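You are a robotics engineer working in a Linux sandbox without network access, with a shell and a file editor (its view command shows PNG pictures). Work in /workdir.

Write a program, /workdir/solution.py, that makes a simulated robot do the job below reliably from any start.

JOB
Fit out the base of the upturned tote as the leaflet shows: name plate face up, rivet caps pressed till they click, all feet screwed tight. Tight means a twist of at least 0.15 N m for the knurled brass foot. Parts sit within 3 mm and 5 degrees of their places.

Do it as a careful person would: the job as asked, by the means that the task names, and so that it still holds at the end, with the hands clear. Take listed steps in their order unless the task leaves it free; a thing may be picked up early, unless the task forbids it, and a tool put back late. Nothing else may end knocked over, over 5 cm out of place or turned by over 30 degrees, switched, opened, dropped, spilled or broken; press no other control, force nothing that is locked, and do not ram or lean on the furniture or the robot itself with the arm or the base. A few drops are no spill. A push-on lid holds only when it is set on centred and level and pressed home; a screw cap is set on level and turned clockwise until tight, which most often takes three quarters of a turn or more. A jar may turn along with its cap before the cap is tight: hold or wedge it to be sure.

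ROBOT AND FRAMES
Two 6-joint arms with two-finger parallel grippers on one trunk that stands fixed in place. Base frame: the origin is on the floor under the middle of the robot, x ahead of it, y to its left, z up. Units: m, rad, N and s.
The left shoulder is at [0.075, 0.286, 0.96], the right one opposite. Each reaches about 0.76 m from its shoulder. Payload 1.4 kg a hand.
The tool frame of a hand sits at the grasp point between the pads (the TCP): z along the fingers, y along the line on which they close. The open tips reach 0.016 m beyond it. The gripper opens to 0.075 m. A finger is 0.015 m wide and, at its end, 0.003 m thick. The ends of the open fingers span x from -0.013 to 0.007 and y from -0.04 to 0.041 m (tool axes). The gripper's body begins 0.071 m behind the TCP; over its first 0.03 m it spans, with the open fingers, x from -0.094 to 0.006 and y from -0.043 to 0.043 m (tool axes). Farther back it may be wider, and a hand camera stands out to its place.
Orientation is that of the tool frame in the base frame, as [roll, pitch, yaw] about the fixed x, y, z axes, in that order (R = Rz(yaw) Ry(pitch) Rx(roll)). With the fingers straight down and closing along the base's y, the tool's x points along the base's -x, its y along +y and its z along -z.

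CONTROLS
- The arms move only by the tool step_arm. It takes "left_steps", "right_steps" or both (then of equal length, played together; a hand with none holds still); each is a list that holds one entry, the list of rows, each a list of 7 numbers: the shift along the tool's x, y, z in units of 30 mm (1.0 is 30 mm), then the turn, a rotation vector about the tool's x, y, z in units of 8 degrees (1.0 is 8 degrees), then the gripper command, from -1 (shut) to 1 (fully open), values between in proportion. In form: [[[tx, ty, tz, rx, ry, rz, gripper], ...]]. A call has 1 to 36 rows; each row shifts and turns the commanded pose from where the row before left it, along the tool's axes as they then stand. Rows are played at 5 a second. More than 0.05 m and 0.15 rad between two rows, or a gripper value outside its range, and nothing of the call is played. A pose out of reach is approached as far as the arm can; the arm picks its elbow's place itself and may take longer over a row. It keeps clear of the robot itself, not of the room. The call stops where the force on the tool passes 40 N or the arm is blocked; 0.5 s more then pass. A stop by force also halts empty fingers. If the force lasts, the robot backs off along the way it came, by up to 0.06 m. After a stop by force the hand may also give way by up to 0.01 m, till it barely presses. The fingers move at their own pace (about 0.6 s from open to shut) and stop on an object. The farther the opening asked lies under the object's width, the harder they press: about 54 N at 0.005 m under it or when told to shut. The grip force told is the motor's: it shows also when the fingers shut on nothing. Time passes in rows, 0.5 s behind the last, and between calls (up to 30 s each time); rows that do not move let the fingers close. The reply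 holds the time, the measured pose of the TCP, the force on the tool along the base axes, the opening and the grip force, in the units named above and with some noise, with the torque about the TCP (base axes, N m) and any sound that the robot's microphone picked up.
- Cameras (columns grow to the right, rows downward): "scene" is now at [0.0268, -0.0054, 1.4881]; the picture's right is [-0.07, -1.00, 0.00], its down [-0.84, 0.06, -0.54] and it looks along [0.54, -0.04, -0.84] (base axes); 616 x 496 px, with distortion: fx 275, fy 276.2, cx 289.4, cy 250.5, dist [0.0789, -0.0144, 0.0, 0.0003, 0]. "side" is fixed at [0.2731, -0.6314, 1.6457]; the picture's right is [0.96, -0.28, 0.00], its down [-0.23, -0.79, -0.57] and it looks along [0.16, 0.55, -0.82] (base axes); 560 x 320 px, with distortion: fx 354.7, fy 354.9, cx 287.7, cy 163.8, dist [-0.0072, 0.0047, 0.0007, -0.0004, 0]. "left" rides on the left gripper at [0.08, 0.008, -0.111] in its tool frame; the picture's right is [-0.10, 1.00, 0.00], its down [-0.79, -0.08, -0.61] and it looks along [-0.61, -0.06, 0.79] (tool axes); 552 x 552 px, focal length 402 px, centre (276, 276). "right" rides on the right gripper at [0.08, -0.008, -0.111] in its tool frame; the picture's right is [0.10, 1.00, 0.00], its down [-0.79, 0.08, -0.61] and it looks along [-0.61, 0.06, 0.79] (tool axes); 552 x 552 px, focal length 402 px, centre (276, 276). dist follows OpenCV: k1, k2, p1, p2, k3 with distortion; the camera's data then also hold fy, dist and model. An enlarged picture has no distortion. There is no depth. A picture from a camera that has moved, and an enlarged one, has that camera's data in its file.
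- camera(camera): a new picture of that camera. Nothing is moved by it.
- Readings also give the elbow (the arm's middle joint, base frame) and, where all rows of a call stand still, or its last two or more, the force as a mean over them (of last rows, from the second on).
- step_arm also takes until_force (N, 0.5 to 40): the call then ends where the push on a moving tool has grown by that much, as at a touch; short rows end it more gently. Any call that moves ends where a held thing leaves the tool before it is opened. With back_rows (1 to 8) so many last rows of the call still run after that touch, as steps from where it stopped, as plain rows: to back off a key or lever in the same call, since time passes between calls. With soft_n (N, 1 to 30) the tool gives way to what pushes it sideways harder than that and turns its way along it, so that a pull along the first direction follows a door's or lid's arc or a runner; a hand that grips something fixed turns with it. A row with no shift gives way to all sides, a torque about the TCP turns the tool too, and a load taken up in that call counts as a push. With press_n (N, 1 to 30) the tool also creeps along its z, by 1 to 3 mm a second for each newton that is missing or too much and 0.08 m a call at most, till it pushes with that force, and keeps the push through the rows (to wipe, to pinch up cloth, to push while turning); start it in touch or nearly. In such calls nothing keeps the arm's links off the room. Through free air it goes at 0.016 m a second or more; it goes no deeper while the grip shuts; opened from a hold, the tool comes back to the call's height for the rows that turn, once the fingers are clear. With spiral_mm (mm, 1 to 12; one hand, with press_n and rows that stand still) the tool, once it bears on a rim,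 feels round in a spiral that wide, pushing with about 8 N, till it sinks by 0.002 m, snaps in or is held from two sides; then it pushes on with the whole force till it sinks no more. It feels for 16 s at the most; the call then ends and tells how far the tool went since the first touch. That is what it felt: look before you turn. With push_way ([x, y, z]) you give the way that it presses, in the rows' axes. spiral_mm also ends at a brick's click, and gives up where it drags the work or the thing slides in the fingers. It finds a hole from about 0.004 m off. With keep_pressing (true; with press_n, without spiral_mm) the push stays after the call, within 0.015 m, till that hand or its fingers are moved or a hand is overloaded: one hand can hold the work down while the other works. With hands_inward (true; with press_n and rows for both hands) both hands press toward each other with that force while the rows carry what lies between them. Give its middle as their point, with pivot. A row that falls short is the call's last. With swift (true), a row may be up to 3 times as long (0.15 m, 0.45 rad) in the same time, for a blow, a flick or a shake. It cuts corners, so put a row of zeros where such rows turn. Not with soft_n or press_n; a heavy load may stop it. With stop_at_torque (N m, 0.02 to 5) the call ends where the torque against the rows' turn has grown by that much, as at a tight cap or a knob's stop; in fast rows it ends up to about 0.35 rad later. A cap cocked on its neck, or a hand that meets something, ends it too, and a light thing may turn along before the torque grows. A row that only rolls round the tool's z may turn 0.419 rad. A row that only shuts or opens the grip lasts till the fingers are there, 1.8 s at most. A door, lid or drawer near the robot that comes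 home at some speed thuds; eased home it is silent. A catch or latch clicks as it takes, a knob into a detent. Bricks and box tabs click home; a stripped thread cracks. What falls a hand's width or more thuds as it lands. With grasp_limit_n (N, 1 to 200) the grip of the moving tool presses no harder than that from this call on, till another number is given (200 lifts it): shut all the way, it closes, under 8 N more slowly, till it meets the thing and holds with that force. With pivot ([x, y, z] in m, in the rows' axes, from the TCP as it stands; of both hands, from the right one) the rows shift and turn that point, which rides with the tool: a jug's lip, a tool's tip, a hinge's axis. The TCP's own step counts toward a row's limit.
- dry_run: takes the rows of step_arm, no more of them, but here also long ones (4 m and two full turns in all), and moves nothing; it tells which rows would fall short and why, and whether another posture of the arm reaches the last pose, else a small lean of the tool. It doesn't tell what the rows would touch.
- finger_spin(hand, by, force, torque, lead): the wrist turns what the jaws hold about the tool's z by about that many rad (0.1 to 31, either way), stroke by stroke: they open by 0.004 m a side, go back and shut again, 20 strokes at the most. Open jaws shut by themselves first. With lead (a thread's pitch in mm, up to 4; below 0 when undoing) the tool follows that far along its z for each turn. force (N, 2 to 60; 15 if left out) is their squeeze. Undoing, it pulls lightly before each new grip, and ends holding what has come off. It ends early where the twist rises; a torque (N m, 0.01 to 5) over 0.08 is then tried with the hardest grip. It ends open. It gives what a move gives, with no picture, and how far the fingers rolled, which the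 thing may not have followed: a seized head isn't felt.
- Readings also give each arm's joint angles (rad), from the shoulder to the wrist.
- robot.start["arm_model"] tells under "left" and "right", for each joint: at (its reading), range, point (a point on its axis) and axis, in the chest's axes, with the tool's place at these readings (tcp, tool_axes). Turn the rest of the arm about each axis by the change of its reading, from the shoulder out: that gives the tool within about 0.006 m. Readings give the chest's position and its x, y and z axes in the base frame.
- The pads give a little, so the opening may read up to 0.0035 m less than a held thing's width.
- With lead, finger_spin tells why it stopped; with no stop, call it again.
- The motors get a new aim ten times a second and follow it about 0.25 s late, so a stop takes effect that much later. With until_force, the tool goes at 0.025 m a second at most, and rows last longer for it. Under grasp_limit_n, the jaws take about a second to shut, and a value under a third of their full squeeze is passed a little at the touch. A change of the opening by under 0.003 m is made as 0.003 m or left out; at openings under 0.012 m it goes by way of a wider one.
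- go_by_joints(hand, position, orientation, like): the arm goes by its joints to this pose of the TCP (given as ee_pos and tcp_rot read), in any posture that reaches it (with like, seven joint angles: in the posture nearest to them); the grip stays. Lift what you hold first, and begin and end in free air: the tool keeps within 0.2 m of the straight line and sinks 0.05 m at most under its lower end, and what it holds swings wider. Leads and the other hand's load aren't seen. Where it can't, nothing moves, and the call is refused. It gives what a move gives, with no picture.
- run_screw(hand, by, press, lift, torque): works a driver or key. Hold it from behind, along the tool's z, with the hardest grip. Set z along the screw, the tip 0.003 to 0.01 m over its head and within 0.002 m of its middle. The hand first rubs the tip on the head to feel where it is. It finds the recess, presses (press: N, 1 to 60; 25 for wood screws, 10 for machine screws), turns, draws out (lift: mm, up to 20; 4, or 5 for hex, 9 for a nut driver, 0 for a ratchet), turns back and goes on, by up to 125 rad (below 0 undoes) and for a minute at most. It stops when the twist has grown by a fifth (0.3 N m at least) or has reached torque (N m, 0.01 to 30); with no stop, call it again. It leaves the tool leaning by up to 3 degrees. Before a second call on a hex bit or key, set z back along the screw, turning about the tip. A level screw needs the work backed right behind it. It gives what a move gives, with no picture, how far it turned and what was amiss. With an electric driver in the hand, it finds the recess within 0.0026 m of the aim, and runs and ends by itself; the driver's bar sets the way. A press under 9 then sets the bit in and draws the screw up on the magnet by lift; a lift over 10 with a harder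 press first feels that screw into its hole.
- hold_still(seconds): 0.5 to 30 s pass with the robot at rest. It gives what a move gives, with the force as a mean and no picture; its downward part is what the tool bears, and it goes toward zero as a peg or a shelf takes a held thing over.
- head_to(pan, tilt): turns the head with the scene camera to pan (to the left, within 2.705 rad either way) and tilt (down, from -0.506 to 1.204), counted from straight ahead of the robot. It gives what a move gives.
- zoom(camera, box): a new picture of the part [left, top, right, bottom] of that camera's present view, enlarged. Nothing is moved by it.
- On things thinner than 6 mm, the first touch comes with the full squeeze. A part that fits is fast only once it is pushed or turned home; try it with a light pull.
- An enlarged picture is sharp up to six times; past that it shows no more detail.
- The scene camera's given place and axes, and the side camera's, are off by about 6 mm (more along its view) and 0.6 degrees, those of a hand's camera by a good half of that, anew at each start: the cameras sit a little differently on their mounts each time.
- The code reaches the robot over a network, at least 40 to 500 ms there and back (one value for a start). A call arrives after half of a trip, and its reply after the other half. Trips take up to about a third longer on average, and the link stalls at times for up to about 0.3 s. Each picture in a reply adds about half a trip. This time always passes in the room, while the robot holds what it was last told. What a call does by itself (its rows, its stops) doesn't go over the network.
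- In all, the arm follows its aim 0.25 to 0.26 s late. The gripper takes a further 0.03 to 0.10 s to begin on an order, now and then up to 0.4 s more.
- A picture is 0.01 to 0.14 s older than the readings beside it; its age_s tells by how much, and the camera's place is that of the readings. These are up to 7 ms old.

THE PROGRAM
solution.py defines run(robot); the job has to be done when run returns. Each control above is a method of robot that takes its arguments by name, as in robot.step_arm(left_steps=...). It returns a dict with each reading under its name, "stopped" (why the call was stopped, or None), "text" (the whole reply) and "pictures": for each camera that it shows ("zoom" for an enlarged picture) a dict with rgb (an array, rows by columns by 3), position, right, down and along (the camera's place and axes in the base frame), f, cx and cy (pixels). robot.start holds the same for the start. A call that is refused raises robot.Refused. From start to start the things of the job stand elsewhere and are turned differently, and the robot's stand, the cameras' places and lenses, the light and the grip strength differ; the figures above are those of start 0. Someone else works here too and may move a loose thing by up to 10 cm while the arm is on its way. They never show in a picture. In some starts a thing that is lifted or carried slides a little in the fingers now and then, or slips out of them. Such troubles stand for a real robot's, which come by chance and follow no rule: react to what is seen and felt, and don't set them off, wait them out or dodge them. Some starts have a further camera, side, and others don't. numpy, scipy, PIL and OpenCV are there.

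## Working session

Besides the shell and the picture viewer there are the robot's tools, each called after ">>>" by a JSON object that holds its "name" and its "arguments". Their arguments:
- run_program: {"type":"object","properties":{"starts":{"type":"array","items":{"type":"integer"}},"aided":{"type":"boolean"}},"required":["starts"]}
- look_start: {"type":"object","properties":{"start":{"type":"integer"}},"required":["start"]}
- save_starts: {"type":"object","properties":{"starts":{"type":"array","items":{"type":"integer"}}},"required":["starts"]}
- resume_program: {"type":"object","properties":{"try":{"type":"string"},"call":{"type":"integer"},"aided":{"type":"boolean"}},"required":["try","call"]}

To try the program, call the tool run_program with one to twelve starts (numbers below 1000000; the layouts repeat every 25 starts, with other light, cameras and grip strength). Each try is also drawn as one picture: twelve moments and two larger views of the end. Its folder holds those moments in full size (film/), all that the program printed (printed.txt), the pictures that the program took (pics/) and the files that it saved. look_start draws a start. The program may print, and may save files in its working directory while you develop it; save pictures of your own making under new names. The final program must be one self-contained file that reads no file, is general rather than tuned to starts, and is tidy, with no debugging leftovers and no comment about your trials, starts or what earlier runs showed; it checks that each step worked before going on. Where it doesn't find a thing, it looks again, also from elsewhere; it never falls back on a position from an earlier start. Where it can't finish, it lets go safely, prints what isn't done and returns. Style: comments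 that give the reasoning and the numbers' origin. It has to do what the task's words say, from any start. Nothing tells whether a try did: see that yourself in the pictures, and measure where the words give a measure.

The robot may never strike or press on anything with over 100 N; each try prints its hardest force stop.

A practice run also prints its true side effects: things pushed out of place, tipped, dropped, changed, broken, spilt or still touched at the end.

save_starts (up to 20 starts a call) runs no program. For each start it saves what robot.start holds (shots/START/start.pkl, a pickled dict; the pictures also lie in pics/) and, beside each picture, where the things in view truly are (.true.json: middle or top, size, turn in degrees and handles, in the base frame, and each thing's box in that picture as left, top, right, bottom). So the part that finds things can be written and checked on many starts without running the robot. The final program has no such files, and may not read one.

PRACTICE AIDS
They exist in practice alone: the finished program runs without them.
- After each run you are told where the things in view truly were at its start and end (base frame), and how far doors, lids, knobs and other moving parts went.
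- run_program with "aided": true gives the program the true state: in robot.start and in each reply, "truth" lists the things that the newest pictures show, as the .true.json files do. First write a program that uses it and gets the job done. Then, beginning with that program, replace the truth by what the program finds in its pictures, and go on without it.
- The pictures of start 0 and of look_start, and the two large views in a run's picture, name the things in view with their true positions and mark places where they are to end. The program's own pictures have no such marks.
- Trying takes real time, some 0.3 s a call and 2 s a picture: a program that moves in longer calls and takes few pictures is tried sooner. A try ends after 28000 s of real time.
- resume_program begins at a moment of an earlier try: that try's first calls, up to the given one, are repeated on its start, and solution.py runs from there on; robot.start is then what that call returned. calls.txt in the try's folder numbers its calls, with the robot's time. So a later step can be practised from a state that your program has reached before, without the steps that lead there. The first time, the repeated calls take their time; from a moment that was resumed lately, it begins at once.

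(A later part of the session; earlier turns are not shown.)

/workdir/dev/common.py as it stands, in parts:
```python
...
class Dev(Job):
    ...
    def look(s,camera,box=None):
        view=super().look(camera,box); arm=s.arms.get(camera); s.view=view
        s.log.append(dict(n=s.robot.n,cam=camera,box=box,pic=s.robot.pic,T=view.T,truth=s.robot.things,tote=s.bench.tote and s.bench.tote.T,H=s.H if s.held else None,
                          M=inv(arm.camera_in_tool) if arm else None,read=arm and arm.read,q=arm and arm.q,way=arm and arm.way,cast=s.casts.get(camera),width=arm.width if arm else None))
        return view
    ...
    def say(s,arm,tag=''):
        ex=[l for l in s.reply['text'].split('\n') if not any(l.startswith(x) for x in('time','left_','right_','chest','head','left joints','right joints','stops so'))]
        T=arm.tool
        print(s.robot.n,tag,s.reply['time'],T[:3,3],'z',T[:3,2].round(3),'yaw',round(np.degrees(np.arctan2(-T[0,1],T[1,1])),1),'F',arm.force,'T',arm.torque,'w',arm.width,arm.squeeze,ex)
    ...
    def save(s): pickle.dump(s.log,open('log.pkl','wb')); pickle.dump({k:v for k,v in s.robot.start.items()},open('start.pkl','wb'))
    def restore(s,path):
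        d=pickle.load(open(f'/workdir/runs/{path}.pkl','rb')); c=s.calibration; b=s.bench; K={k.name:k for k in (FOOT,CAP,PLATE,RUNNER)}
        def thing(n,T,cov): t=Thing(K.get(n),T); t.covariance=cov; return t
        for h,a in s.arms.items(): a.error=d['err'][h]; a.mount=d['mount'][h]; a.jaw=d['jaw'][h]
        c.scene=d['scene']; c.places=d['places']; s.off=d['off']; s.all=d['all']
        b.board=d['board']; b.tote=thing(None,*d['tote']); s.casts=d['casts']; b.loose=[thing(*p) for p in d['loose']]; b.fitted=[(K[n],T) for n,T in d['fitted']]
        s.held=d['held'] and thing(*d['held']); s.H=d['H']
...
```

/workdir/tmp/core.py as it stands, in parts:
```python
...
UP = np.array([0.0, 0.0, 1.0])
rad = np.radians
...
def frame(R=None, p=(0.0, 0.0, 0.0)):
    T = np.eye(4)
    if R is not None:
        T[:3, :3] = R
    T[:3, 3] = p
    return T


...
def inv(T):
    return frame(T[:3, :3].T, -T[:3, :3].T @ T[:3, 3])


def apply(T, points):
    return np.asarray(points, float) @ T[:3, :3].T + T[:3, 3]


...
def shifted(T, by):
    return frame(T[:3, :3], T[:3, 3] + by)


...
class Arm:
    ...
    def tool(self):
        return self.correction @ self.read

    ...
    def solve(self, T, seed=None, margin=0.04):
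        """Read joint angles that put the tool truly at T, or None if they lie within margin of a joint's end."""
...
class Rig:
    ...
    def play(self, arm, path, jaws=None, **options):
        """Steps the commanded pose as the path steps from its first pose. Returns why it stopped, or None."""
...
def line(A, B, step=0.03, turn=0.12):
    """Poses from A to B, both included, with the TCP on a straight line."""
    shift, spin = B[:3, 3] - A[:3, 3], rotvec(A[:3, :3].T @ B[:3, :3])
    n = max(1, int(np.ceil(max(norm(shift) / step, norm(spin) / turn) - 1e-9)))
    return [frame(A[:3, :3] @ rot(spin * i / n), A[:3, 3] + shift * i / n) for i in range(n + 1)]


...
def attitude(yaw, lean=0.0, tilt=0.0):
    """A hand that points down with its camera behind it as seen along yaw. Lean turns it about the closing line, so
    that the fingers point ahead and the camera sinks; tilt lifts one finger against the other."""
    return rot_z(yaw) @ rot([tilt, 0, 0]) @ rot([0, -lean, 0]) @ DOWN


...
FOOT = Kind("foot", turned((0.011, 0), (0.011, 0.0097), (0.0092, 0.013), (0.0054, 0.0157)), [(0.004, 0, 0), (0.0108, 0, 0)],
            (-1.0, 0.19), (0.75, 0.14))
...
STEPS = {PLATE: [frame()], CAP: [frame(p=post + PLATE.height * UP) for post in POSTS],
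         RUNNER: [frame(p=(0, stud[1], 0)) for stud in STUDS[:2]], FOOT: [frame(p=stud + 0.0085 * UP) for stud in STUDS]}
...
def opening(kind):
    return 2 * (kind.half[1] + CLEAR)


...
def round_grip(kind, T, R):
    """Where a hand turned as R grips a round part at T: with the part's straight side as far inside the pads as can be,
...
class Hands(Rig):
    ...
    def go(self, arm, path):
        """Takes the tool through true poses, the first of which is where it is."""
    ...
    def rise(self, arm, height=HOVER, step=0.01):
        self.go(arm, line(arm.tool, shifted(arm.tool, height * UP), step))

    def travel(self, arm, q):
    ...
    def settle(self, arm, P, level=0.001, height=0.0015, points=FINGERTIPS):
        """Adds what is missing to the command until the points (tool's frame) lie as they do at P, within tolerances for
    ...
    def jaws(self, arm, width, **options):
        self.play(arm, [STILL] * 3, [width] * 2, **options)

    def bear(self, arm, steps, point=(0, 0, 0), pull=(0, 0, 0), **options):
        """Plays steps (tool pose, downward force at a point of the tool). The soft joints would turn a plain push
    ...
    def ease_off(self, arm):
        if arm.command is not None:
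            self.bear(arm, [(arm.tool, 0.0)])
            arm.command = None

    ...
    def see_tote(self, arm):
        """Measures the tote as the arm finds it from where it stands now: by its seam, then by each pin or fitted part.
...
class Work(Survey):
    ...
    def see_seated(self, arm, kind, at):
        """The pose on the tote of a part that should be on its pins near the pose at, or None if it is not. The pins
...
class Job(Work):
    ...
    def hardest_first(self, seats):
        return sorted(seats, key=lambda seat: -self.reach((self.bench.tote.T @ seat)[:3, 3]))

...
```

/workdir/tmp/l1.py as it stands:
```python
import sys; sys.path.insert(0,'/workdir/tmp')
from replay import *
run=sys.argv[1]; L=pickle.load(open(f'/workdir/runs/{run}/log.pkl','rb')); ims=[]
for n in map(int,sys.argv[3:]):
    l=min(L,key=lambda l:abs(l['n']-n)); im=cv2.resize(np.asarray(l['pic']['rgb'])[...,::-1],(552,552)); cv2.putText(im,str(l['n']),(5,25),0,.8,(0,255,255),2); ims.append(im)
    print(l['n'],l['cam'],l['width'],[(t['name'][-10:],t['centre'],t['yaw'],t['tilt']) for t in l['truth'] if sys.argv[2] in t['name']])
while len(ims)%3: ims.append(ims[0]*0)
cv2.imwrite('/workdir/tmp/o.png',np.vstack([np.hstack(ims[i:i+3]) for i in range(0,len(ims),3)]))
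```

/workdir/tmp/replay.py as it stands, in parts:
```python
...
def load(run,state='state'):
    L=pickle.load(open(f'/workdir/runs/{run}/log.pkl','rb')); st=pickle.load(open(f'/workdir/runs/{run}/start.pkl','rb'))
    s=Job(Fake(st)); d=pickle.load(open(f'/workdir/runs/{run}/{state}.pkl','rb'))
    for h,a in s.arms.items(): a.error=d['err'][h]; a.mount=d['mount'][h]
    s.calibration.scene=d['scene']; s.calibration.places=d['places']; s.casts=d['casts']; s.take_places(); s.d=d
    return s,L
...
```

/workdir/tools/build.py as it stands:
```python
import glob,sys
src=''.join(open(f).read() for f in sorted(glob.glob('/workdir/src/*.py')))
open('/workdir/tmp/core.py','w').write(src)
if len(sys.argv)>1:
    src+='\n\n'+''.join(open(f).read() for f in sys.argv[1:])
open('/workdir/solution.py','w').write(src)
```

```bash
cd /workdir && awk '$1>=486 && $1<=622 || $1>=725 && $1<=860' runs/039_start4/printed.txt | grep -E "turn|seated" | sed 's/: the torque grew.*measured one//' | cut -c1-140 | cut -c1-170; python3 - <<'E'
import pickle,numpy as np
L=pickle.load(open('/workdir/runs/039_start4/log.pkl','rb'))
o=[]
for l in L:
    if 485<l['n']<625:
        t=[t for t in l['truth'] if 'foot' in t['name'] and t['centre'][2]>.85]
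        if t: o.append((l['n'],t[0]['yaw'],t[0]['centre'][2]))
print(o)
E
```

```text
492 seated foot True [-86.4, 37.3, 10.3] 0.3
497 seated foot True [-85.9, 37.4, 8.7] 0.5
502 turn 0.0 140 None [0.0, 30.0, 80.0] [5.4, 2.8, 3.3] 0.0205 28.6
506 seated foot True [-85.7, 36.7, 7.9] 0.3
514 turn 0.39 140 None [-50.0, 70.0, 50.0] [-1.8, -2.6, 2.3] 0.0205 28.6
518 seated foot True [-85.7, 36.8, 7.3] 0.7
524 turn 0.78 140 None [80.0, -80.0, 80.0] [-7.5, -7.4, 1.6] 0.0209 28.3
528 seated foot True [-85.7, 36.4, 6.5] 0.7
535 turn 1.16 140 None [60.0, -80.0, 70.0] [-3.5, -3.4, 0.6] 0.0209 29.8
539 seated foot True [-85.8, 36.6, 6.9] 0.5
543 turn 1.55 140 None [-30.0, 130.0, 100.0] [3.3, 2.4, 3.6] 0.0209 29.7
547 seated foot True [-85.8, 36.5, 6.0] 0.6
550 turn 1.94 140 None [140.0, -60.0, 30.0] [-7.4, -7.2, 0.4] 0.0209 29.1
554 seated foot True [-85.9, 36.6, 5.8] 0.3
558 turn 2.33 140 None [130.0, -40.0, 90.0] [-7.7, -5.5, 2.6] 0.0201 27.6
562 seated foot True [-85.8, 36.5, 5.2] 1.2
566 turn 2.72 141 None [30.0, -30.0, 50.0] [-6.4, -4.2, 1.3] 0.0201 29.2
570 seated foot True [-85.8, 36.4, 4.8] 0.8
574 turn 3.11 140 None [-50.0, 170.0, 70.0] [-2.7, -3.0, 0.4] 0.0201 28.8
578 seated foot True [-85.9, 36.5, 4.6] 1.4
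583 turn 3.5 140 None [150.0, -80.0, 80.0] [-7.0, -4.9, 0.5] 0.0201 27.5
587 seated foot True [-86.0, 36.5, 4.1] 1.4
592 turn 3.89 30 stopped in row 7 (right hand) [40.0, -50.0, -100.0] [-2.5, -1.6, 0.2] 0.0201 29.0
595 seated foot True [-86.0, 36.4, 3.7] 2.1
599 turn 3.97 139 None [80.0, -10.0, 250.0] [-3.3, -3.3, 2.3] 0.0201 27.0
603 seated foot True [-85.9, 36.4, 3.9] 1.7
607 turn 4.36 2 stopped in row 3 (right hand) [-40.0, 30.0, -70.0] [-3.4, -2.4, -0.6] 0.0205 29.9
610 seated foot True [-85.9, 36.6, 3.9] 1.4
618 turn 4.41 32 stopped in row 8 (right hand) [120.0, 40.0, -40.0] [-5.8, -3.2, 0.0] 0.0201 27.9
621 seated foot True [-85.9, 36.5, 4.2] 1.9
731 seated foot True [-85.9, -37.5, 9.3] 0.3
734 seated foot True [-85.8, -37.4, 11.4] 0.3
745 seated foot True [-85.8, -36.9, 8.6] 1.0
746 seated foot True [-85.8, -36.8, 8.5] 0.8
749 seated foot True [-86.1, -37.3, 8.4] 0.3
754 turn 0.0 149 None [20.0, 70.0, 70.0] [5.3, 2.9, 3.5] 0.0209 29.5
758 seated foot True [-85.8, -37.0, 8.3] 1.0
762 turn 0.41 150 None [210.0, -100.0, 110.0] [0.3, -0.6, 2.1] 0.0209 29.2
766 seated foot True [-85.8, -37.1, 7.7] 1.2
774 turn 0.83 149 None [20.0, 10.0, 100.0] [4.8, 2.3, 2.9] 0.0205 29.0
778 seated foot True [-85.9, -37.1, 7.4] 0.4
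781 turn 1.24 149 None [70.0, 110.0, 90.0] [5.6, 5.3, 4.5] 0.0201 27.4
785 seated foot True [-85.9, -37.1, 6.9] 0.6
788 turn 1.66 149 None [210.0, -60.0, 40.0] [0.3, -1.5, 3.0] 0.0201 28.3
792 seated foot True [-86.0, -37.2, 6.3] 0.6
795 turn 2.07 149 None [160.0, -10.0, 90.0] [1.7, -0.8, 4.0] 0.0201 27.7
799 seated foot True [-86.0, -37.3, 5.8] 0.2
803 turn 2.49 150 None [90.0, -30.0, 40.0] [2.7, 2.4, 4.3] 0.0201 28.6
807 seated foot True [-86.1, -37.2, 5.6] 0.9
811 turn 2.9 149 None [200.0, -50.0, 90.0] [-3.4, -3.8, 2.0] 0.0201 27.5
815 seated foot True [-86.1, -37.2, 5.0] 0.4
818 turn 3.32 149 None [140.0, -40.0, 60.0] [1.8, 0.8, 3.0] 0.0201 28.2
822 seated foot True [-86.0, -37.4, 4.6] 0.3
826 turn 3.73 126 stopped in row 26 (right hand) [10.0, 60.0, -70.0] [0.2, -0.2, -0.3] 0.0201 28.4
829 seated foot True [-86.0, -37.4, 4.5] 0.1
833 turn 4.08 59 stopped in row 14 (right hand) [-20.0, -30.0, -50.0] [2.7, 3.4, 1.6] 0.0205 27.0
836 seated foot True [-86.0, -37.4, 4.4] 0.4
843 turn 4.25 21 stopped in row 6 (right hand) [-50.0, -60.0, -90.0] [4.7, 3.7, 4.2] 0.0201 26.9
846 seated foot True [-85.9, -37.3, 4.7] 0.5
851 turn 4.31 22 stopped in row 6 (right hand) [-20.0, 20.0, -30.0] [2.0, 1.7, 1.3] 0.0201 26.6
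854 seated foot True [-86.0, -37.4, 4.7] 0.6
[(486, -137.0, 0.891), (492, -138.0, 0.891), (497, -138.0, 0.891), (506, 79.0, 0.891), (518, -63.0, 0.89), (528, 155.0, 0.89), (539, 15.0, 0.889), (547, -125.0, 0.889), (554, 98.0, 0.889), (562, -36.0, 0.888), (570, -178.0, 0.888), (578, 39.0, 0.887), (587, -105.0, 0.887), (595, -138.0, 0.887), (603, 149.0, 0.887), (610, 149.0, 0.887), (621, 149.0, 0.887)]
```

```bash
cd /workdir && grep -l -E "stop_at_torque|finger_spin|screw" dev/*.py; for f in $(grep -l -E "stop_at_torque|finger_spin" dev/*.py | grep -v common); do echo "== $f"; cat $f; done | cut -c1-220; grep -l -i -E "crack" runs/*/printed.txt; for d in runs/0*; do if grep -q -E "stop_at_torque|finger_spin" $d/solution.py 2>/dev/null; then echo -n "$d "; fi; done
```

```text
dev/common.py
runs/014_start5 runs/030_start0 runs/030_start1 runs/030_start7 runs/031_start1 runs/032_start6 runs/032_start7 runs/033_start6 runs/033_start7 runs/034_start7 runs/035_start7 runs/036_start6 runs/036_start7 runs/037_start6 runs/037_start7 runs/038_start6 runs/038_start7 runs/039_start10 runs/039_start4 
```

```bash
cd /workdir && cut -c1-260 runs/014_start5/printed.txt | tail -45; tail -32 runs/014_start5/solution.py | cut -c1-220
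```

```text
start 256.6 [ 0.3325 -0.2113  0.9013] z [ 0.013  0.001 -1.   ] yaw 18.3 F [1.91 0.76 3.56] T [ 0.02  0.01 -0.04] w 0.0203 17.8 []
spin 315.7 [ 0.3319 -0.2141  0.8926] z [-0.007  0.001 -1.   ] yaw -107.7 F [0.35 0.73 0.08] T [ 0.01  0.   -0.02] w 0.0748 0.1 ['fingers rolled: 1.78', 'strokes: 4']
([0.318, -0.209, 0.891], 137.0, 0, {'foot_top_z': [0.883, 0.899]})
spin 354.8 [ 0.3289 -0.2277  0.8909] z [-0.022 -0.011 -1.   ] yaw -109.9 F [ 0.08 -0.25  0.6 ] T [-0.03 -0.02  0.02] w 0.0 19.9 ['fingers rolled: 0.035', 'strokes: 2', 'stopped: the grip shut on nothing']
([0.318, -0.209, 0.891], 155.0, 0, {'foot_top_z': [0.883, 0.899]})
spin 357.0 [ 0.3288 -0.2277  0.8909] z [-0.022 -0.011 -1.   ] yaw -109.9 F [ 0.31 -0.31  0.75] T [-0.04  0.   -0.02] w 0.0 19.3 ['fingers rolled: 0.0', 'strokes: 0', 'stopped: the jaws are shut, and hold nothing']
([0.318, -0.209, 0.891], 155.0, 0, {'foot_top_z': [0.883, 0.899]})
spin 359.2 [ 0.3288 -0.2277  0.8908] z [-0.022 -0.011 -1.   ] yaw -109.9 F [ 0.19 -0.15  0.68] T [-0.01  0.    0.  ] w 0.0 19.5 ['fingers rolled: 0.0', 'strokes: 0', 'stopped: the jaws are shut, and hold nothing']
([0.318, -0.209, 0.891], 155.0, 0, {'foot_top_z': [0.883, 0.899]})
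spin 361.4 [ 0.3288 -0.2277  0.8908] z [-0.022 -0.011 -1.   ] yaw -109.9 F [0.27 0.11 0.58] T [-0.03  0.01  0.01] w 0.0 19.8 ['fingers rolled: 0.0', 'strokes: 0', 'stopped: the jaws are shut, and hold nothing']
([0.318, -0.209, 0.891], 155.0, 0, {'foot_top_z': [0.883, 0.899]})
spin 363.6 [ 0.3288 -0.2277  0.8908] z [-0.022 -0.011 -1.   ] yaw -109.9 F [ 0.28 -0.2   0.74] T [-0.05  0.03  0.01] w 0.0 19.0 ['fingers rolled: 0.0', 'strokes: 0', 'stopped: the jaws are shut, and hold nothing']
([0.318, -0.209, 0.891], 155.0, 0, {'foot_top_z': [0.883, 0.899]})
spin 365.8 [ 0.3288 -0.2277  0.8908] z [-0.022 -0.011 -1.   ] yaw -109.9 F [ 0.35 -0.09  0.7 ] T [-0.04  0.    0.01] w 0.0 19.8 ['fingers rolled: 0.0', 'strokes: 0', 'stopped: the jaws are shut, and hold nothing']
([0.318, -0.209, 0.891], 155.0, 0, {'foot_top_z': [0.883, 0.899]})
spin 368.0 [ 0.3288 -0.2277  0.8908] z [-0.022 -0.011 -1.   ] yaw -109.9 F [ 0.15 -0.14  0.69] T [0.01 0.   0.01] w 0.0 18.9 ['fingers rolled: 0.0', 'strokes: 0', 'stopped: the jaws are shut, and hold nothing']
([0.318, -0.209, 0.891], 155.0, 0, {'foot_top_z': [0.883, 0.899]})
spin 370.2 [ 0.3288 -0.2277  0.8908] z [-0.022 -0.011 -1.   ] yaw -109.9 F [ 0.13 -0.39  0.85] T [-0.03  0.   -0.02] w 0.0 19.3 ['fingers rolled: 0.0', 'strokes: 0', 'stopped: the jaws are shut, and hold nothing']
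([0.318, -0.209, 0.891], 155.0, 0, {'foot_top_z': [0.883, 0.899]})
spin 372.4 [ 0.3288 -0.2277  0.8908] z [-0.022 -0.011 -1.   ] yaw -109.9 F [ 0.04 -0.41  0.73] T [-0.08 -0.01 -0.01] w 0.0 19.1 ['fingers rolled: 0.0', 'strokes: 0', 'stopped: the jaws are shut, and hold nothing']
([0.318, -0.209, 0.891], 155.0, 0, {'foot_top_z': [0.883, 0.899]})
spin 374.6 [ 0.3288 -0.2276  0.8908] z [-0.022 -0.011 -1.   ] yaw -109.9 F [ 0.22 -0.12  0.73] T [-0.03  0.02 -0.01] w 0.0 19.2 ['fingers rolled: 0.0', 'strokes: 0', 'stopped: the jaws are shut, and hold nothing']
([0.318, -0.209, 0.891], 155.0, 0, {'foot_top_z': [0.883, 0.899]})
spin 376.8 [ 0.3288 -0.2276  0.8908] z [-0.022 -0.011 -1.   ] yaw -109.9 F [ 0.12 -0.18  0.8 ] T [-0.02  0.03  0.03] w 0.0 18.6 ['fingers rolled: 0.0', 'strokes: 0', 'stopped: the jaws are shut, and hold nothing']
([0.318, -0.209, 0.891], 155.0, 0, {'foot_top_z': [0.883, 0.899]})
        pickle.dump((s.arms,s.calibration,s.off,s.all),open('state.pkl','wb')) if False else None
        pickle.dump(dict(err={h:a.error for h,a in s.arms.items()},mount={h:a.mount for h,a in s.arms.items()},scene=s.calibration.scene,places=s.calibration.places,off=s.off,all=s.all),open('state.pkl','wb'))
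    def restore(s,run):
        d=pickle.load(open(f'/workdir/runs/{run}/state.pkl','rb')); c=s.calibration
        for h,a in s.arms.items(): a.error=d['err'][h]; a.mount=d['mount'][h]
        c.scene=d['scene']; c.places=d['places']; c.guesses=[p.copy() for p in c.places]; s.off=d['off']; s.all=d['all']

def draw(kind,view,T,img=None,col=(0,255,0),k=1):
    img=cv2.resize(view.rgb[...,::-1],None,fx=k,fy=k,interpolation=cv2.INTER_CUBIC) if img is None else img
    C=inv(view.T)@T
    for u,v in (view.pixels(apply(C,outline(kind,view,C)[0]))+0.5)*k-0.5: cv2.circle(img,(int(u*16),int(v*16)),10,col,-1,cv2.LINE_AA,4)
    return img
def crop(kind,view,T,img,k=1,size=330):
    uv=view.project(apply(T,kind.corners))*k; c=(uv.max(0)+uv.min(0))/2; h=max(np.ptp(uv,axis=0))*0.65
    return cv2.warpAffine(img,np.float32([[size/2/h,0,size/2-c[0]*size/2/h],[0,size/2/h,size/2-c[1]*size/2/h]]),(size,size),flags=cv2.INTER_CUBIC)
def tr(s,name,near=None):
    t=s.find(name,near); return (t['centre'],t['yaw'],t['tilt'],{k:v for k,v in t.items() if k not in('name','centre','yaw','tilt','size','box')}) if t else None
def in_hand(s,a,kind,G,doubt,tag):
    v=s.look(a.hand,tag=tag); tool=v.T@inv(a.camera_in_tool)
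    P,sh=fit_part(kind,v,tool@G,doubt); G2=inv(tool)@P
    cv2.imwrite(f'{tag}.png',draw(kind,v,P,k=2)); print(tag,'in hand',unnudge(inv(G)@G2),sh); return G2,v
def run(robot):
    s=Dev(robot); a=s.arms['right']; a.jaw=0.0
    s.restore('012_start5')
    try:
        stud=vec(0.318,-0.209)
        s.say(a,'start')
        for k in range(12):
            s.call('finger_spin',hand='right',by=3.0,force=15,torque=0.25,lead=1.0); s.say(a,'spin')
            s.look('right'); print(tr(s,'foot',stud))
            if 'twist' in s.reply['text'] and k>6: break
    finally: s.save()
```

```bash
cd /workdir && cat > dev/t19.py <<'E'
def run(robot):
    s=Dev(robot)
    try:
        s.restore('039_start10/runner1'); b=s.bench; arm=s.working=s.arms['left']; arm.jaw=opening(FOOT)
        seat=s.hardest_first(STEPS[FOOT])[0]; b.fitted.append((FOOT,seat)); b.unfinished=True
        at=s.see_seated(arm,FOOT,shifted(seat,-0.003*UP)); at=frame(p=(*seat[:2,3],0.0055))
        def P(yaw): return round_grip(FOOT, frame(p=(b.tote.T@at)[:3,3]), attitude(rad(yaw), 0))
        def foot(): s.look('left'); return [(t['yaw'],t['centre'][2]) for t in s.robot.things if 'foot' in t['name'] and t['centre'][2]>.85]
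        def yaw(): return round(np.degrees(np.arctan2(-arm.tool[0,1],arm.tool[1,1])),2)
        for grip in (0,20,32,54):
            s.go(arm,line(arm.tool,P(5),turn=0.1)); s.settle(arm,P(0),0.001,0.0012)
            point=apply(inv(P(0))@b.tote.T,at[:3,3])
            if grip: s.jaws(arm,0.0,grasp_limit_n=grip)
            s.bear(arm,[(P(0),4*(grip>0))],point); out=[]
            print('grip',grip,arm.squeeze,foot())
            for a in (0.5,1,1.5,2,3,4,5,6,8,10,14,20):
                s.bear(arm,[(P(-a),4*(grip>0))]*2,point); out.append((a,yaw(),round(arm.torque[2],2)))
            print(out,foot())
            for k in range(3):
                s.bear(arm,[(P(-a),4*(grip>0)) for a in range(20+30*k+5,20+30*k+31,5)],point); print('  long',yaw(),arm.torque,arm.squeeze,foot())
            s.ease_off(arm); s.jaws(arm,opening(FOOT))
        # the command after a shortfall
        s.rise(arm,0.1)
        s.travel(arm,arm.solve(frame(attitude(rad(90),0),(0.20,0.22,0.97))))
        for dz in (-0.05,-0.05,-0.05,-0.05,0.02,0.02,0.05,0.05,0.05):
            s.play(arm,line(arm.read,shifted(arm.read,dz*UP),0.02)); s.say(arm,dz)
    finally: s.save()
E
python3 tools/build.py dev/common.py dev/t19.py; sed -n '698,704p' runs/039_start10/calls.txt
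```

```text
698 1361.9 s step_arm
699 1368.5 s step_arm
700 1368.6 s camera
701 1369.6 s step_arm
702 1370.7 s step_arm
703 1371.5 s step_arm
704 1372.3 s step_arm
```

>>> {"name": "resume_program", "arguments": {"try": "039_start10", "call": 700, "aided": true}}

```text
start 10: the program crashed; ended at 1498 s after 118 calls; force stops 0; side effects: ft foot1 is still touched; picture: runs/040_start10/film.png
truly, at the start (base frame, m): upturned tote bag middle [0.395, -0.07, 0.818], turned -90.0 degrees; leather runner middle [0.387, 0.205, 0.759], turned -90.0 degrees; leather runner middle [0.453, 0.205, 0.759], turned -90.0 degrees; brass name plate middle [0.45, -0.295, 0.758], turned -90.0 degrees; rivet cap middle [0.203, -0.222, 0.745], turned 79.0 degrees; rivet cap middle [0.467, -0.387, 0.754], turned 170.0 degrees; knurled brass foot middle [0.52, 0.035, 0.757], turned 148.0 degrees; knurled brass foot middle [0.34, 0.283, 0.757], turned 45.0 degrees; knurled brass foot middle [0.544, -0.09, 0.748], turned -11.0 degrees; knurled brass foot middle [0.266, -0.193, 0.757], turned 160.0 degrees; tote job board middle [0.375, -0.05, 0.748], turned -90.0 degrees; tote leaflet middle [0.696, -0.063, 0.873], turned -93.0 degrees
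truly, at the end (base frame, m): upturned tote bag middle [0.371, -0.069, 0.818], turned -96.0 degrees; leather runner middle [0.334, -0.066, 0.876], turned -96.0 degrees; leather runner middle [0.407, -0.072, 0.876], turned -96.0 degrees; brass name plate middle [0.371, -0.068, 0.875], turned 85.0 degrees; rivet cap middle [0.368, -0.099, 0.883], turned 118.0 degrees; knurled brass foot middle [0.52, 0.035, 0.757], turned 148.0 degrees; knurled brass foot middle [0.417, 0.012, 0.887], turned 175.0 degrees; knurled brass foot middle [0.544, -0.09, 0.748], turned -11.0 degrees; knurled brass foot middle [0.376, -0.379, 0.757], turned -71.0 degrees; tote job board middle [0.375, -0.05, 0.748], turned -90.0 degrees; tote leaflet middle [0.696, -0.063, 0.873], turned -93.0 degrees
t64(-12.53), np.float64(0.19)), (20, np.float64(-18.77), np.float64(0.13))] [(-153.0, 0.887)]
  long -48.45 [ 0.05 -0.04  0.23] 16.5 [(-153.0, 0.887)]
  long -78.94 [ 0.   -0.16  0.13] 19.8 [(-172.0, 0.887)]
  long -108.97 [-0.05 -0.03  0.14] 17.5 [(179.0, 0.887)]
grip 32 22.4 [(175.0, 0.887)]
[(0.5, np.float64(0.66), np.float64(0.04)), (1, np.float64(0.03), np.float64(0.08)), (1.5, np.float64(0.03), np.float64(0.07)), (2, np.float64(-0.66), np.float64(0.04)), (3, np.float64(-1.75), np.float64(0.05)), (4, np.float64(-2.95), np.float64(0.06)), (5, np.float64(-3.47), np.float64(0.03)), (6, np.float64(-4.93), np.float64(0.07)), (8, np.float64(-6.8), np.float64(0.05)), (10, np.float64(-8.92), np.float64(0.03)), (14, np.float64(-13.06), np.float64(0.02)), (20, np.float64(-19.21), np.float64(0.06))] [(175.0, 0.887)]
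  long -49.29 [ 0.   -0.1   0.01] 21.4 [(175.0, 0.887)]
  long -80.05 [ 0.09 -0.01  0.1 ] 22.1 [(175.0, 0.887)]
  long -110.48 [-0.08 -0.04  0.05] 21.5 [(175.0, 0.887)]
grip 54 42.1 [(175.0, 0.887)]
[(0.5, np.float64(-0.48), np.float64(0.04)), (1, np.float64(-0.72), np.float64(0.06)), (1.5, np.float64(-1.22), np.float64(0.04)), (2, np.float64(-1.81), np.float64(0.0)), (3, np.float64(-2.83), np.float64(0.06)), (4, np.float64(-3.8), np.float64(0.02)), (5, np.float64(-4.78), np.float64(0.01)), (6, np.float64(-5.58), np.float64(0.05)), (8, np.float64(-7.58), np.float64(0.02)), (10, np.float64(-9.7), np.float64(0.02)), (14, np.float64(-13.27), np.float64(0.09)), (20, np.float64(-19.61), np.float64(0.01))] [(175.0, 0.887)]
  long -49.38 [-0.06 -0.1   0.06] 42.3 [(175.0, 0.887)]
  long -79.01 [-0.06  0.04  0.07] 41.9 [(175.0, 0.887)]
  long -109.08 [0.05 0.   0.03] 42.4 [(175.0, 0.887)]
Traceback (most recent call last):
  File "solution.py", line 2351, in run
    s.rise(arm,0.1)
    ~~~~~~^^^^^^^^^
  File "solution.py", line 1320, in rise
    self.go(arm, line(arm.tool, shifted(arm.tool, height * UP), step))
    ~~~~~~~^^^^^^^^^^^^^^^^^^^^^^^^^^^^^^^^^^^^^^^^^^^^^^^^^^^^^^^^^^^
  File "solution.py", line 1314, in go
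    angles.append(self.angles(arm, P, angles[-1]))
                  ~~~~~~~~~~~^^^^^^^^^^^^^^^^^^^^
  File "solution.py", line 1306, in angles
    raise Trouble("a pose is out of reach")
<run_path>.Trouble: a pose is out of reach
```

```bash
cd /workdir && sed 's/np.float64(\([^)]*\))/\1/g' runs/040_start10/printed.txt | cut -c1-420 | head -30; ls runs/040_start10 runs/040_start10/film; head -3 runs/040_start10/calls.txt
```

```text
2 seated foot True [-85.5, 37.1, 6.2] 0.3
grip 0 0.1 [(-153.0, 0.887)]
[(0.5, -0.44, 0.01), (1, -1.26, 0.04), (1.5, -1.65, 0.03), (2, -1.65, 0.03), (3, -2.96, 0.08), (4, -4.05, 0.05), (5, -4.85, -0.02), (6, -5.83, 0.05), (8, -7.94, 0.03), (10, -9.96, 0.02), (14, -14.08, 0.01), (20, -19.92, 0.04)] [(-153.0, 0.887)]
  long -49.93 [0.09 0.03 0.05] 0.1 [(-153.0, 0.887)]
  long -79.9 [0.   0.01 0.05] 0.1 [(-153.0, 0.887)]
  long -109.88 [-0.04  0.    0.1 ] 0.0 [(-153.0, 0.887)]
grip 20 16.0 [(-153.0, 0.887)]
[(0.5, -0.28, -0.03), (1, -0.97, 0.03), (1.5, -1.36, 0.01), (2, -1.36, 0.04), (3, -2.56, 0.0), (4, -3.53, 0.01), (5, -4.56, 0.02), (6, -5.94, -0.05), (8, -7.54, 0.07), (10, -9.43, 0.08), (14, -12.53, 0.19), (20, -18.77, 0.13)] [(-153.0, 0.887)]
  long -48.45 [ 0.05 -0.04  0.23] 16.5 [(-153.0, 0.887)]
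  long -78.94 [ 0.   -0.16  0.13] 19.8 [(-172.0, 0.887)]
  long -108.97 [-0.05 -0.03  0.14] 17.5 [(179.0, 0.887)]
grip 32 22.4 [(175.0, 0.887)]
[(0.5, 0.66, 0.04), (1, 0.03, 0.08), (1.5, 0.03, 0.07), (2, -0.66, 0.04), (3, -1.75, 0.05), (4, -2.95, 0.06), (5, -3.47, 0.03), (6, -4.93, 0.07), (8, -6.8, 0.05), (10, -8.92, 0.03), (14, -13.06, 0.02), (20, -19.21, 0.06)] [(175.0, 0.887)]
  long -49.29 [ 0.   -0.1   0.01] 21.4 [(175.0, 0.887)]
  long -80.05 [ 0.09 -0.01  0.1 ] 22.1 [(175.0, 0.887)]
  long -110.48 [-0.08 -0.04  0.05] 21.5 [(175.0, 0.887)]
grip 54 42.1 [(175.0, 0.887)]
[(0.5, -0.48, 0.04), (1, -0.72, 0.06), (1.5, -1.22, 0.04), (2, -1.81, 0.0), (3, -2.83, 0.06), (4, -3.8, 0.02), (5, -4.78, 0.01), (6, -5.58, 0.05), (8, -7.58, 0.02), (10, -9.7, 0.02), (14, -13.27, 0.09), (20, -19.61, 0.01)] [(175.0, 0.887)]
  long -49.38 [-0.06 -0.1   0.06] 42.3 [(175.0, 0.887)]
  long -79.01 [-0.06  0.04  0.07] 41.9 [(175.0, 0.887)]
  long -109.08 [0.05 0.   0.03] 42.4 [(175.0, 0.887)]
Traceback (most recent call last):
  File "solution.py", line 2351, in run
    s.rise(arm,0.1)
    ~~~~~~^^^^^^^^^
  File "solution.py", line 1320, in rise
runs/040_start10:
calls.txt
film
film.png
log.pkl
pics
printed.txt
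solution.py
start.pkl

runs/040_start10/film:
00_0s.png
01_46s.png
02_100s.png
03_151s.png
04_220s.png
05_313s.png
06_500s.png
07_684s.png
08_892s.png
09_1046s.png
10_1297s.png
11_1498s.png
1 6.5 s step_arm
2 12.5 s step_arm
3 13.7 s head_to
```

View /workdir/runs/040_start10/film.png

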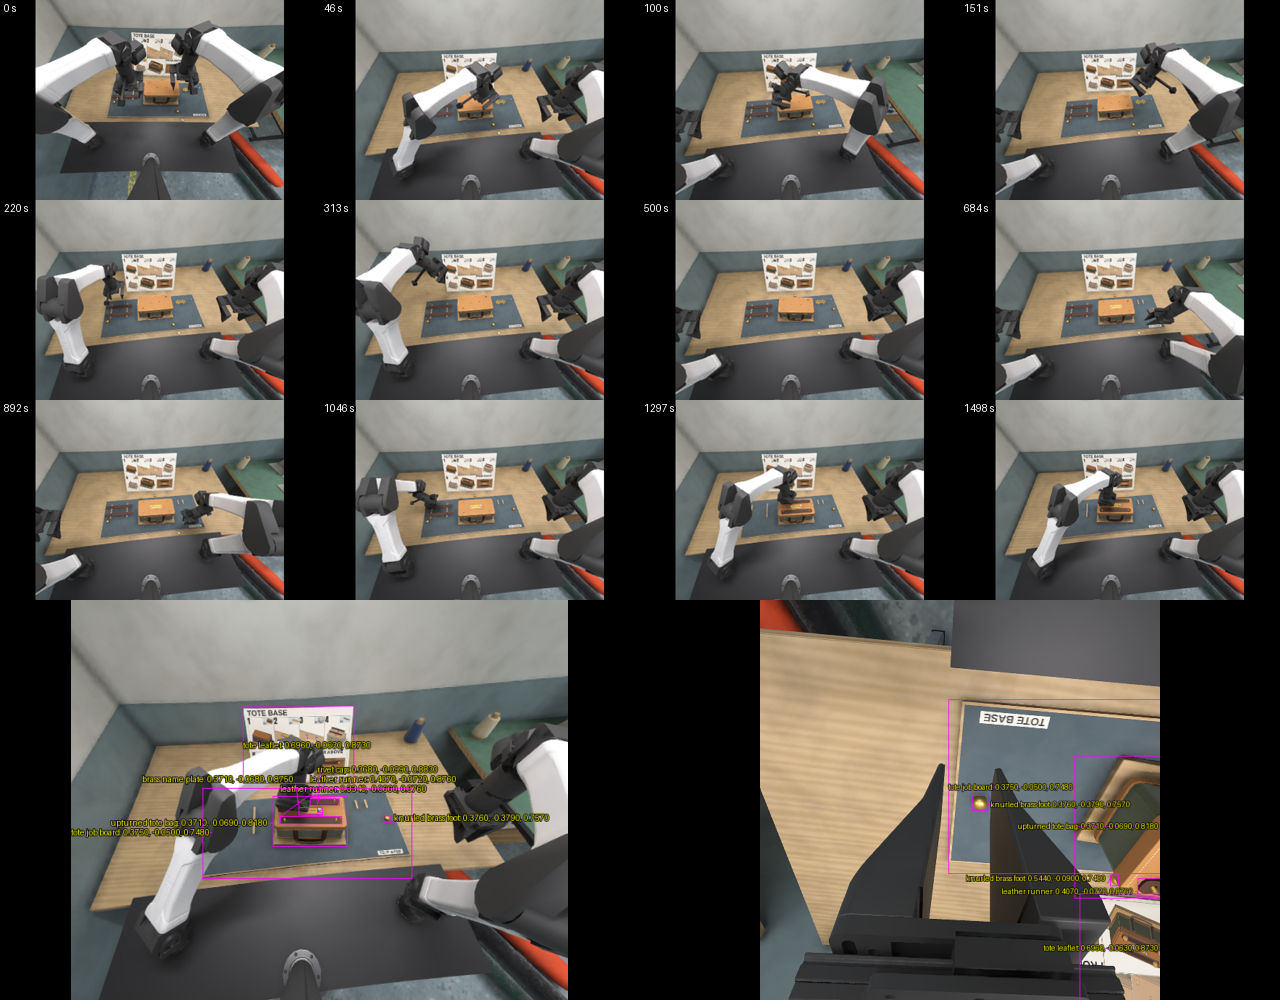

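```bash
cd /workdir && python3 - <<'E'
import pickle
L=pickle.load(open('/workdir/runs/040_start10/log.pkl','rb'))
for l in L: print(l['n'],l['width'],l['read'][:3,3].round(4),[(t['name'][-8:],t['centre'],t['yaw']) for t in l['truth'] if 'bag' in t['name'] or 'foot' in t['name'] and t['centre'][2]>.85])
E
python3 tmp/l1.py 040_start10 xx 8 33 46 48 50 52 60 75 100 >/dev/null
```

```text
2 0.0322 [0.3963 0.0107 0.8999] [('tote bag', [0.36, -0.074, 0.818], -92.0), ('ass foot', [0.399, 0.01, 0.887], -153.0)]
9 0.0322 [0.4015 0.0142 0.899 ] [('tote bag', [0.36, -0.074, 0.818], -92.0), ('ass foot', [0.399, 0.01, 0.887], -153.0)]
22 0.0322 [0.4016 0.0142 0.8997] [('tote bag', [0.36, -0.074, 0.818], -92.0), ('ass foot', [0.399, 0.01, 0.887], -153.0)]
24 0.0322 [0.4034 0.0138 0.8998] [('tote bag', [0.36, -0.074, 0.818], -92.0), ('ass foot', [0.399, 0.01, 0.887], -153.0)]
26 0.0322 [0.4025 0.013  0.8988] [('tote bag', [0.36, -0.074, 0.818], -92.0), ('ass foot', [0.399, 0.01, 0.887], -153.0)]
28 0.0322 [0.4017 0.0126 0.8976] [('tote bag', [0.36, -0.074, 0.818], -92.0), ('ass foot', [0.399, 0.01, 0.887], -153.0)]
38 0.0208 [0.4022 0.0135 0.9017] [('tote bag', [0.36, -0.074, 0.818], -92.0), ('ass foot', [0.399, 0.01, 0.887], -153.0)]
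51 0.0208 [0.4016 0.0122 0.8994] [('tote bag', [0.36, -0.074, 0.818], -92.0), ('ass foot', [0.399, 0.01, 0.887], -153.0)]
53 0.0205 [0.4018 0.012  0.8974] [('tote bag', [0.36, -0.074, 0.818], -92.0), ('ass foot', [0.399, 0.01, 0.887], -153.0)]
55 0.0211 [0.4016 0.0111 0.8956] [('tote bag', [0.36, -0.074, 0.818], -92.0), ('ass foot', [0.399, 0.01, 0.887], -172.0)]
57 0.0205 [0.4018 0.0134 0.895 ] [('tote bag', [0.36, -0.074, 0.818], -92.0), ('ass foot', [0.399, 0.01, 0.887], 179.0)]
68 0.0 [0.4294 0.0088 0.8993] [('tote bag', [0.371, -0.069, 0.818], -96.0), ('ass foot', [0.417, 0.012, 0.887], 175.0)]
81 0.0 [0.4287 0.0068 0.8992] [('tote bag', [0.371, -0.069, 0.818], -96.0), ('ass foot', [0.417, 0.012, 0.887], 175.0)]
83 0.0 [0.4271 0.003  0.898 ] [('tote bag', [0.371, -0.069, 0.818], -96.0), ('ass foot', [0.417, 0.012, 0.887], 175.0)]
85 0.0 [4.249e-01 2.000e-04 8.976e-01] [('tote bag', [0.371, -0.069, 0.818], -96.0), ('ass foot', [0.416, 0.012, 0.887], 175.0)]
87 0.0 [ 0.4213 -0.0017  0.8959] [('tote bag', [0.371, -0.068, 0.818], -96.0), ('ass foot', [0.416, 0.012, 0.887], 175.0)]
97 0.0 [0.3966 0.0166 0.9009] [('tote bag', [0.371, -0.068, 0.818], -96.0), ('ass foot', [0.416, 0.012, 0.887], 175.0)]
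110 0.0 [0.3957 0.0192 0.9007] [('tote bag', [0.371, -0.068, 0.818], -96.0), ('ass foot', [0.417, 0.012, 0.887], 175.0)]
112 0.0 [0.3986 0.0246 0.9003] [('tote bag', [0.371, -0.068, 0.818], -96.0), ('ass foot', [0.417, 0.012, 0.887], 175.0)]
114 0.0 [0.4032 0.0271 0.8993] [('tote bag', [0.371, -0.069, 0.818], -96.0), ('ass foot', [0.417, 0.012, 0.887], 175.0)]
116 0.0 [0.4056 0.0225 0.8951] [('tote bag', [0.371, -0.069, 0.818], -96.0), ('ass foot', [0.417, 0.012, 0.887], 175.0)]
```

View /workdir/tmp/o.png

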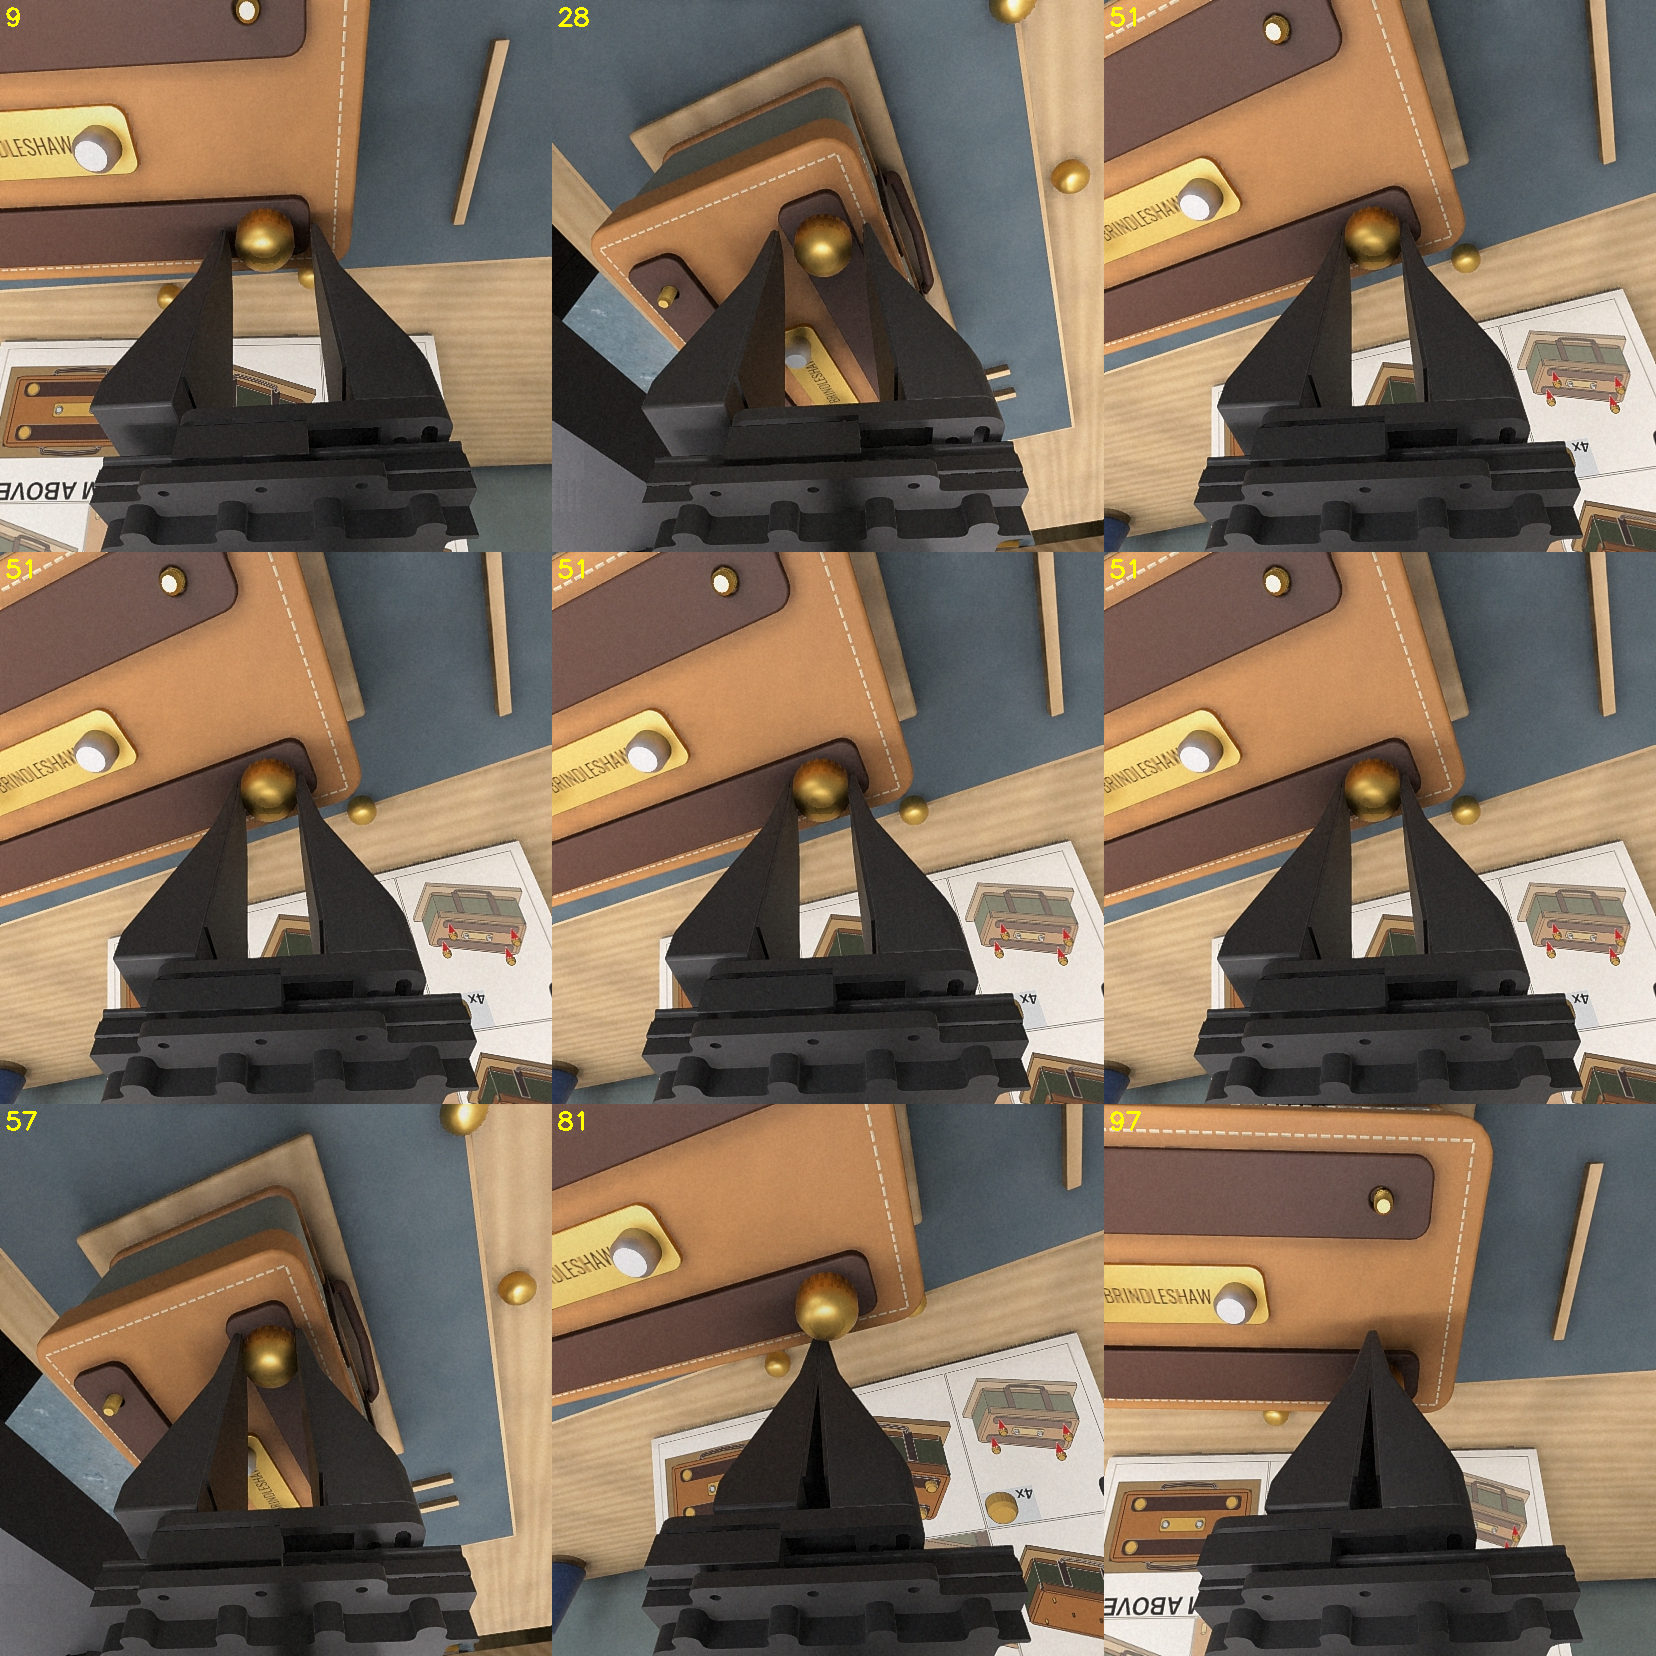

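```bash
cd /workdir && cat > dev/t19.py <<'E'
def run(robot):
    s=Dev(robot)
    try:
        s.restore('039_start10/runner1'); b=s.bench; arm=s.working=s.arms['left']; arm.jaw=opening(FOOT)
        seat=s.hardest_first(STEPS[FOOT])[0]; b.fitted.append((FOOT,seat)); b.unfinished=True
        at=s.see_seated(arm,FOOT,shifted(seat,-0.003*UP)); at=frame(p=(*seat[:2,3],0.0055))
        def P(yaw): return round_grip(FOOT, frame(p=(b.tote.T@at)[:3,3]), attitude(rad(yaw), rad(5)))
        def foot(): s.look('left'); return [t['yaw'] for t in s.robot.things if 'foot' in t['name'] and t['centre'][2]>.85]
        def yaw(): return float(np.degrees(np.arctan2(-arm.tool[0,1],arm.tool[1,1])))
        def extra(): return [l[:200] for l in s.reply['text'].split('\n') if 'reach' in l or 'eard' in l]
        for grip in (32,54,54,32):
            s.go(arm,[arm.tool]+[P(y) for y in np.linspace(yaw(),0,6)[1:]]); s.see_tote(arm); s.settle(arm,P(0),0.001,0.0012)
            point=apply(inv(P(0))@b.tote.T,at[:3,3]); y0=yaw()
            s.jaws(arm,0.0,grasp_limit_n=grip)
            s.bear(arm,[(P(y0),1)],point)
            print('grip',grip,arm.squeeze,arm.width,foot())
            for a in (2,4,6,8,10,13,16,20,25,30,35,40,50,60):
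                s.bear(arm,[(P(y0-a),1)]*3,point)
                print(f'  {a} lag {yaw()-y0+a:.2f} tq {arm.torque[2]:.2f} sq {arm.squeeze} w {arm.width} z {arm.read[2,3]:.4f}',foot() if a in (10,20,30,40,50,60) else '',*extra())
            s.ease_off(arm); s.jaws(arm,opening(FOOT))
        s.go(arm,[arm.tool]+[P(y) for y in np.linspace(yaw(),0,6)[1:]]); s.rise(arm)
        s.travel(arm,arm.solve(frame(attitude(rad(-90),0),(0.20,0.15,0.97))))
        for dz in (-0.05,-0.05,-0.05,-0.05,0.02,0.02,0.05,0.05,0.05):
            s.play(arm,line(arm.read,shifted(arm.read,dz*UP),0.02)); print(dz,arm.read[:3,3],*extra())
    finally: s.save()
E
python3 tools/build.py dev/common.py dev/t19.py
```

```text
(no output)
```

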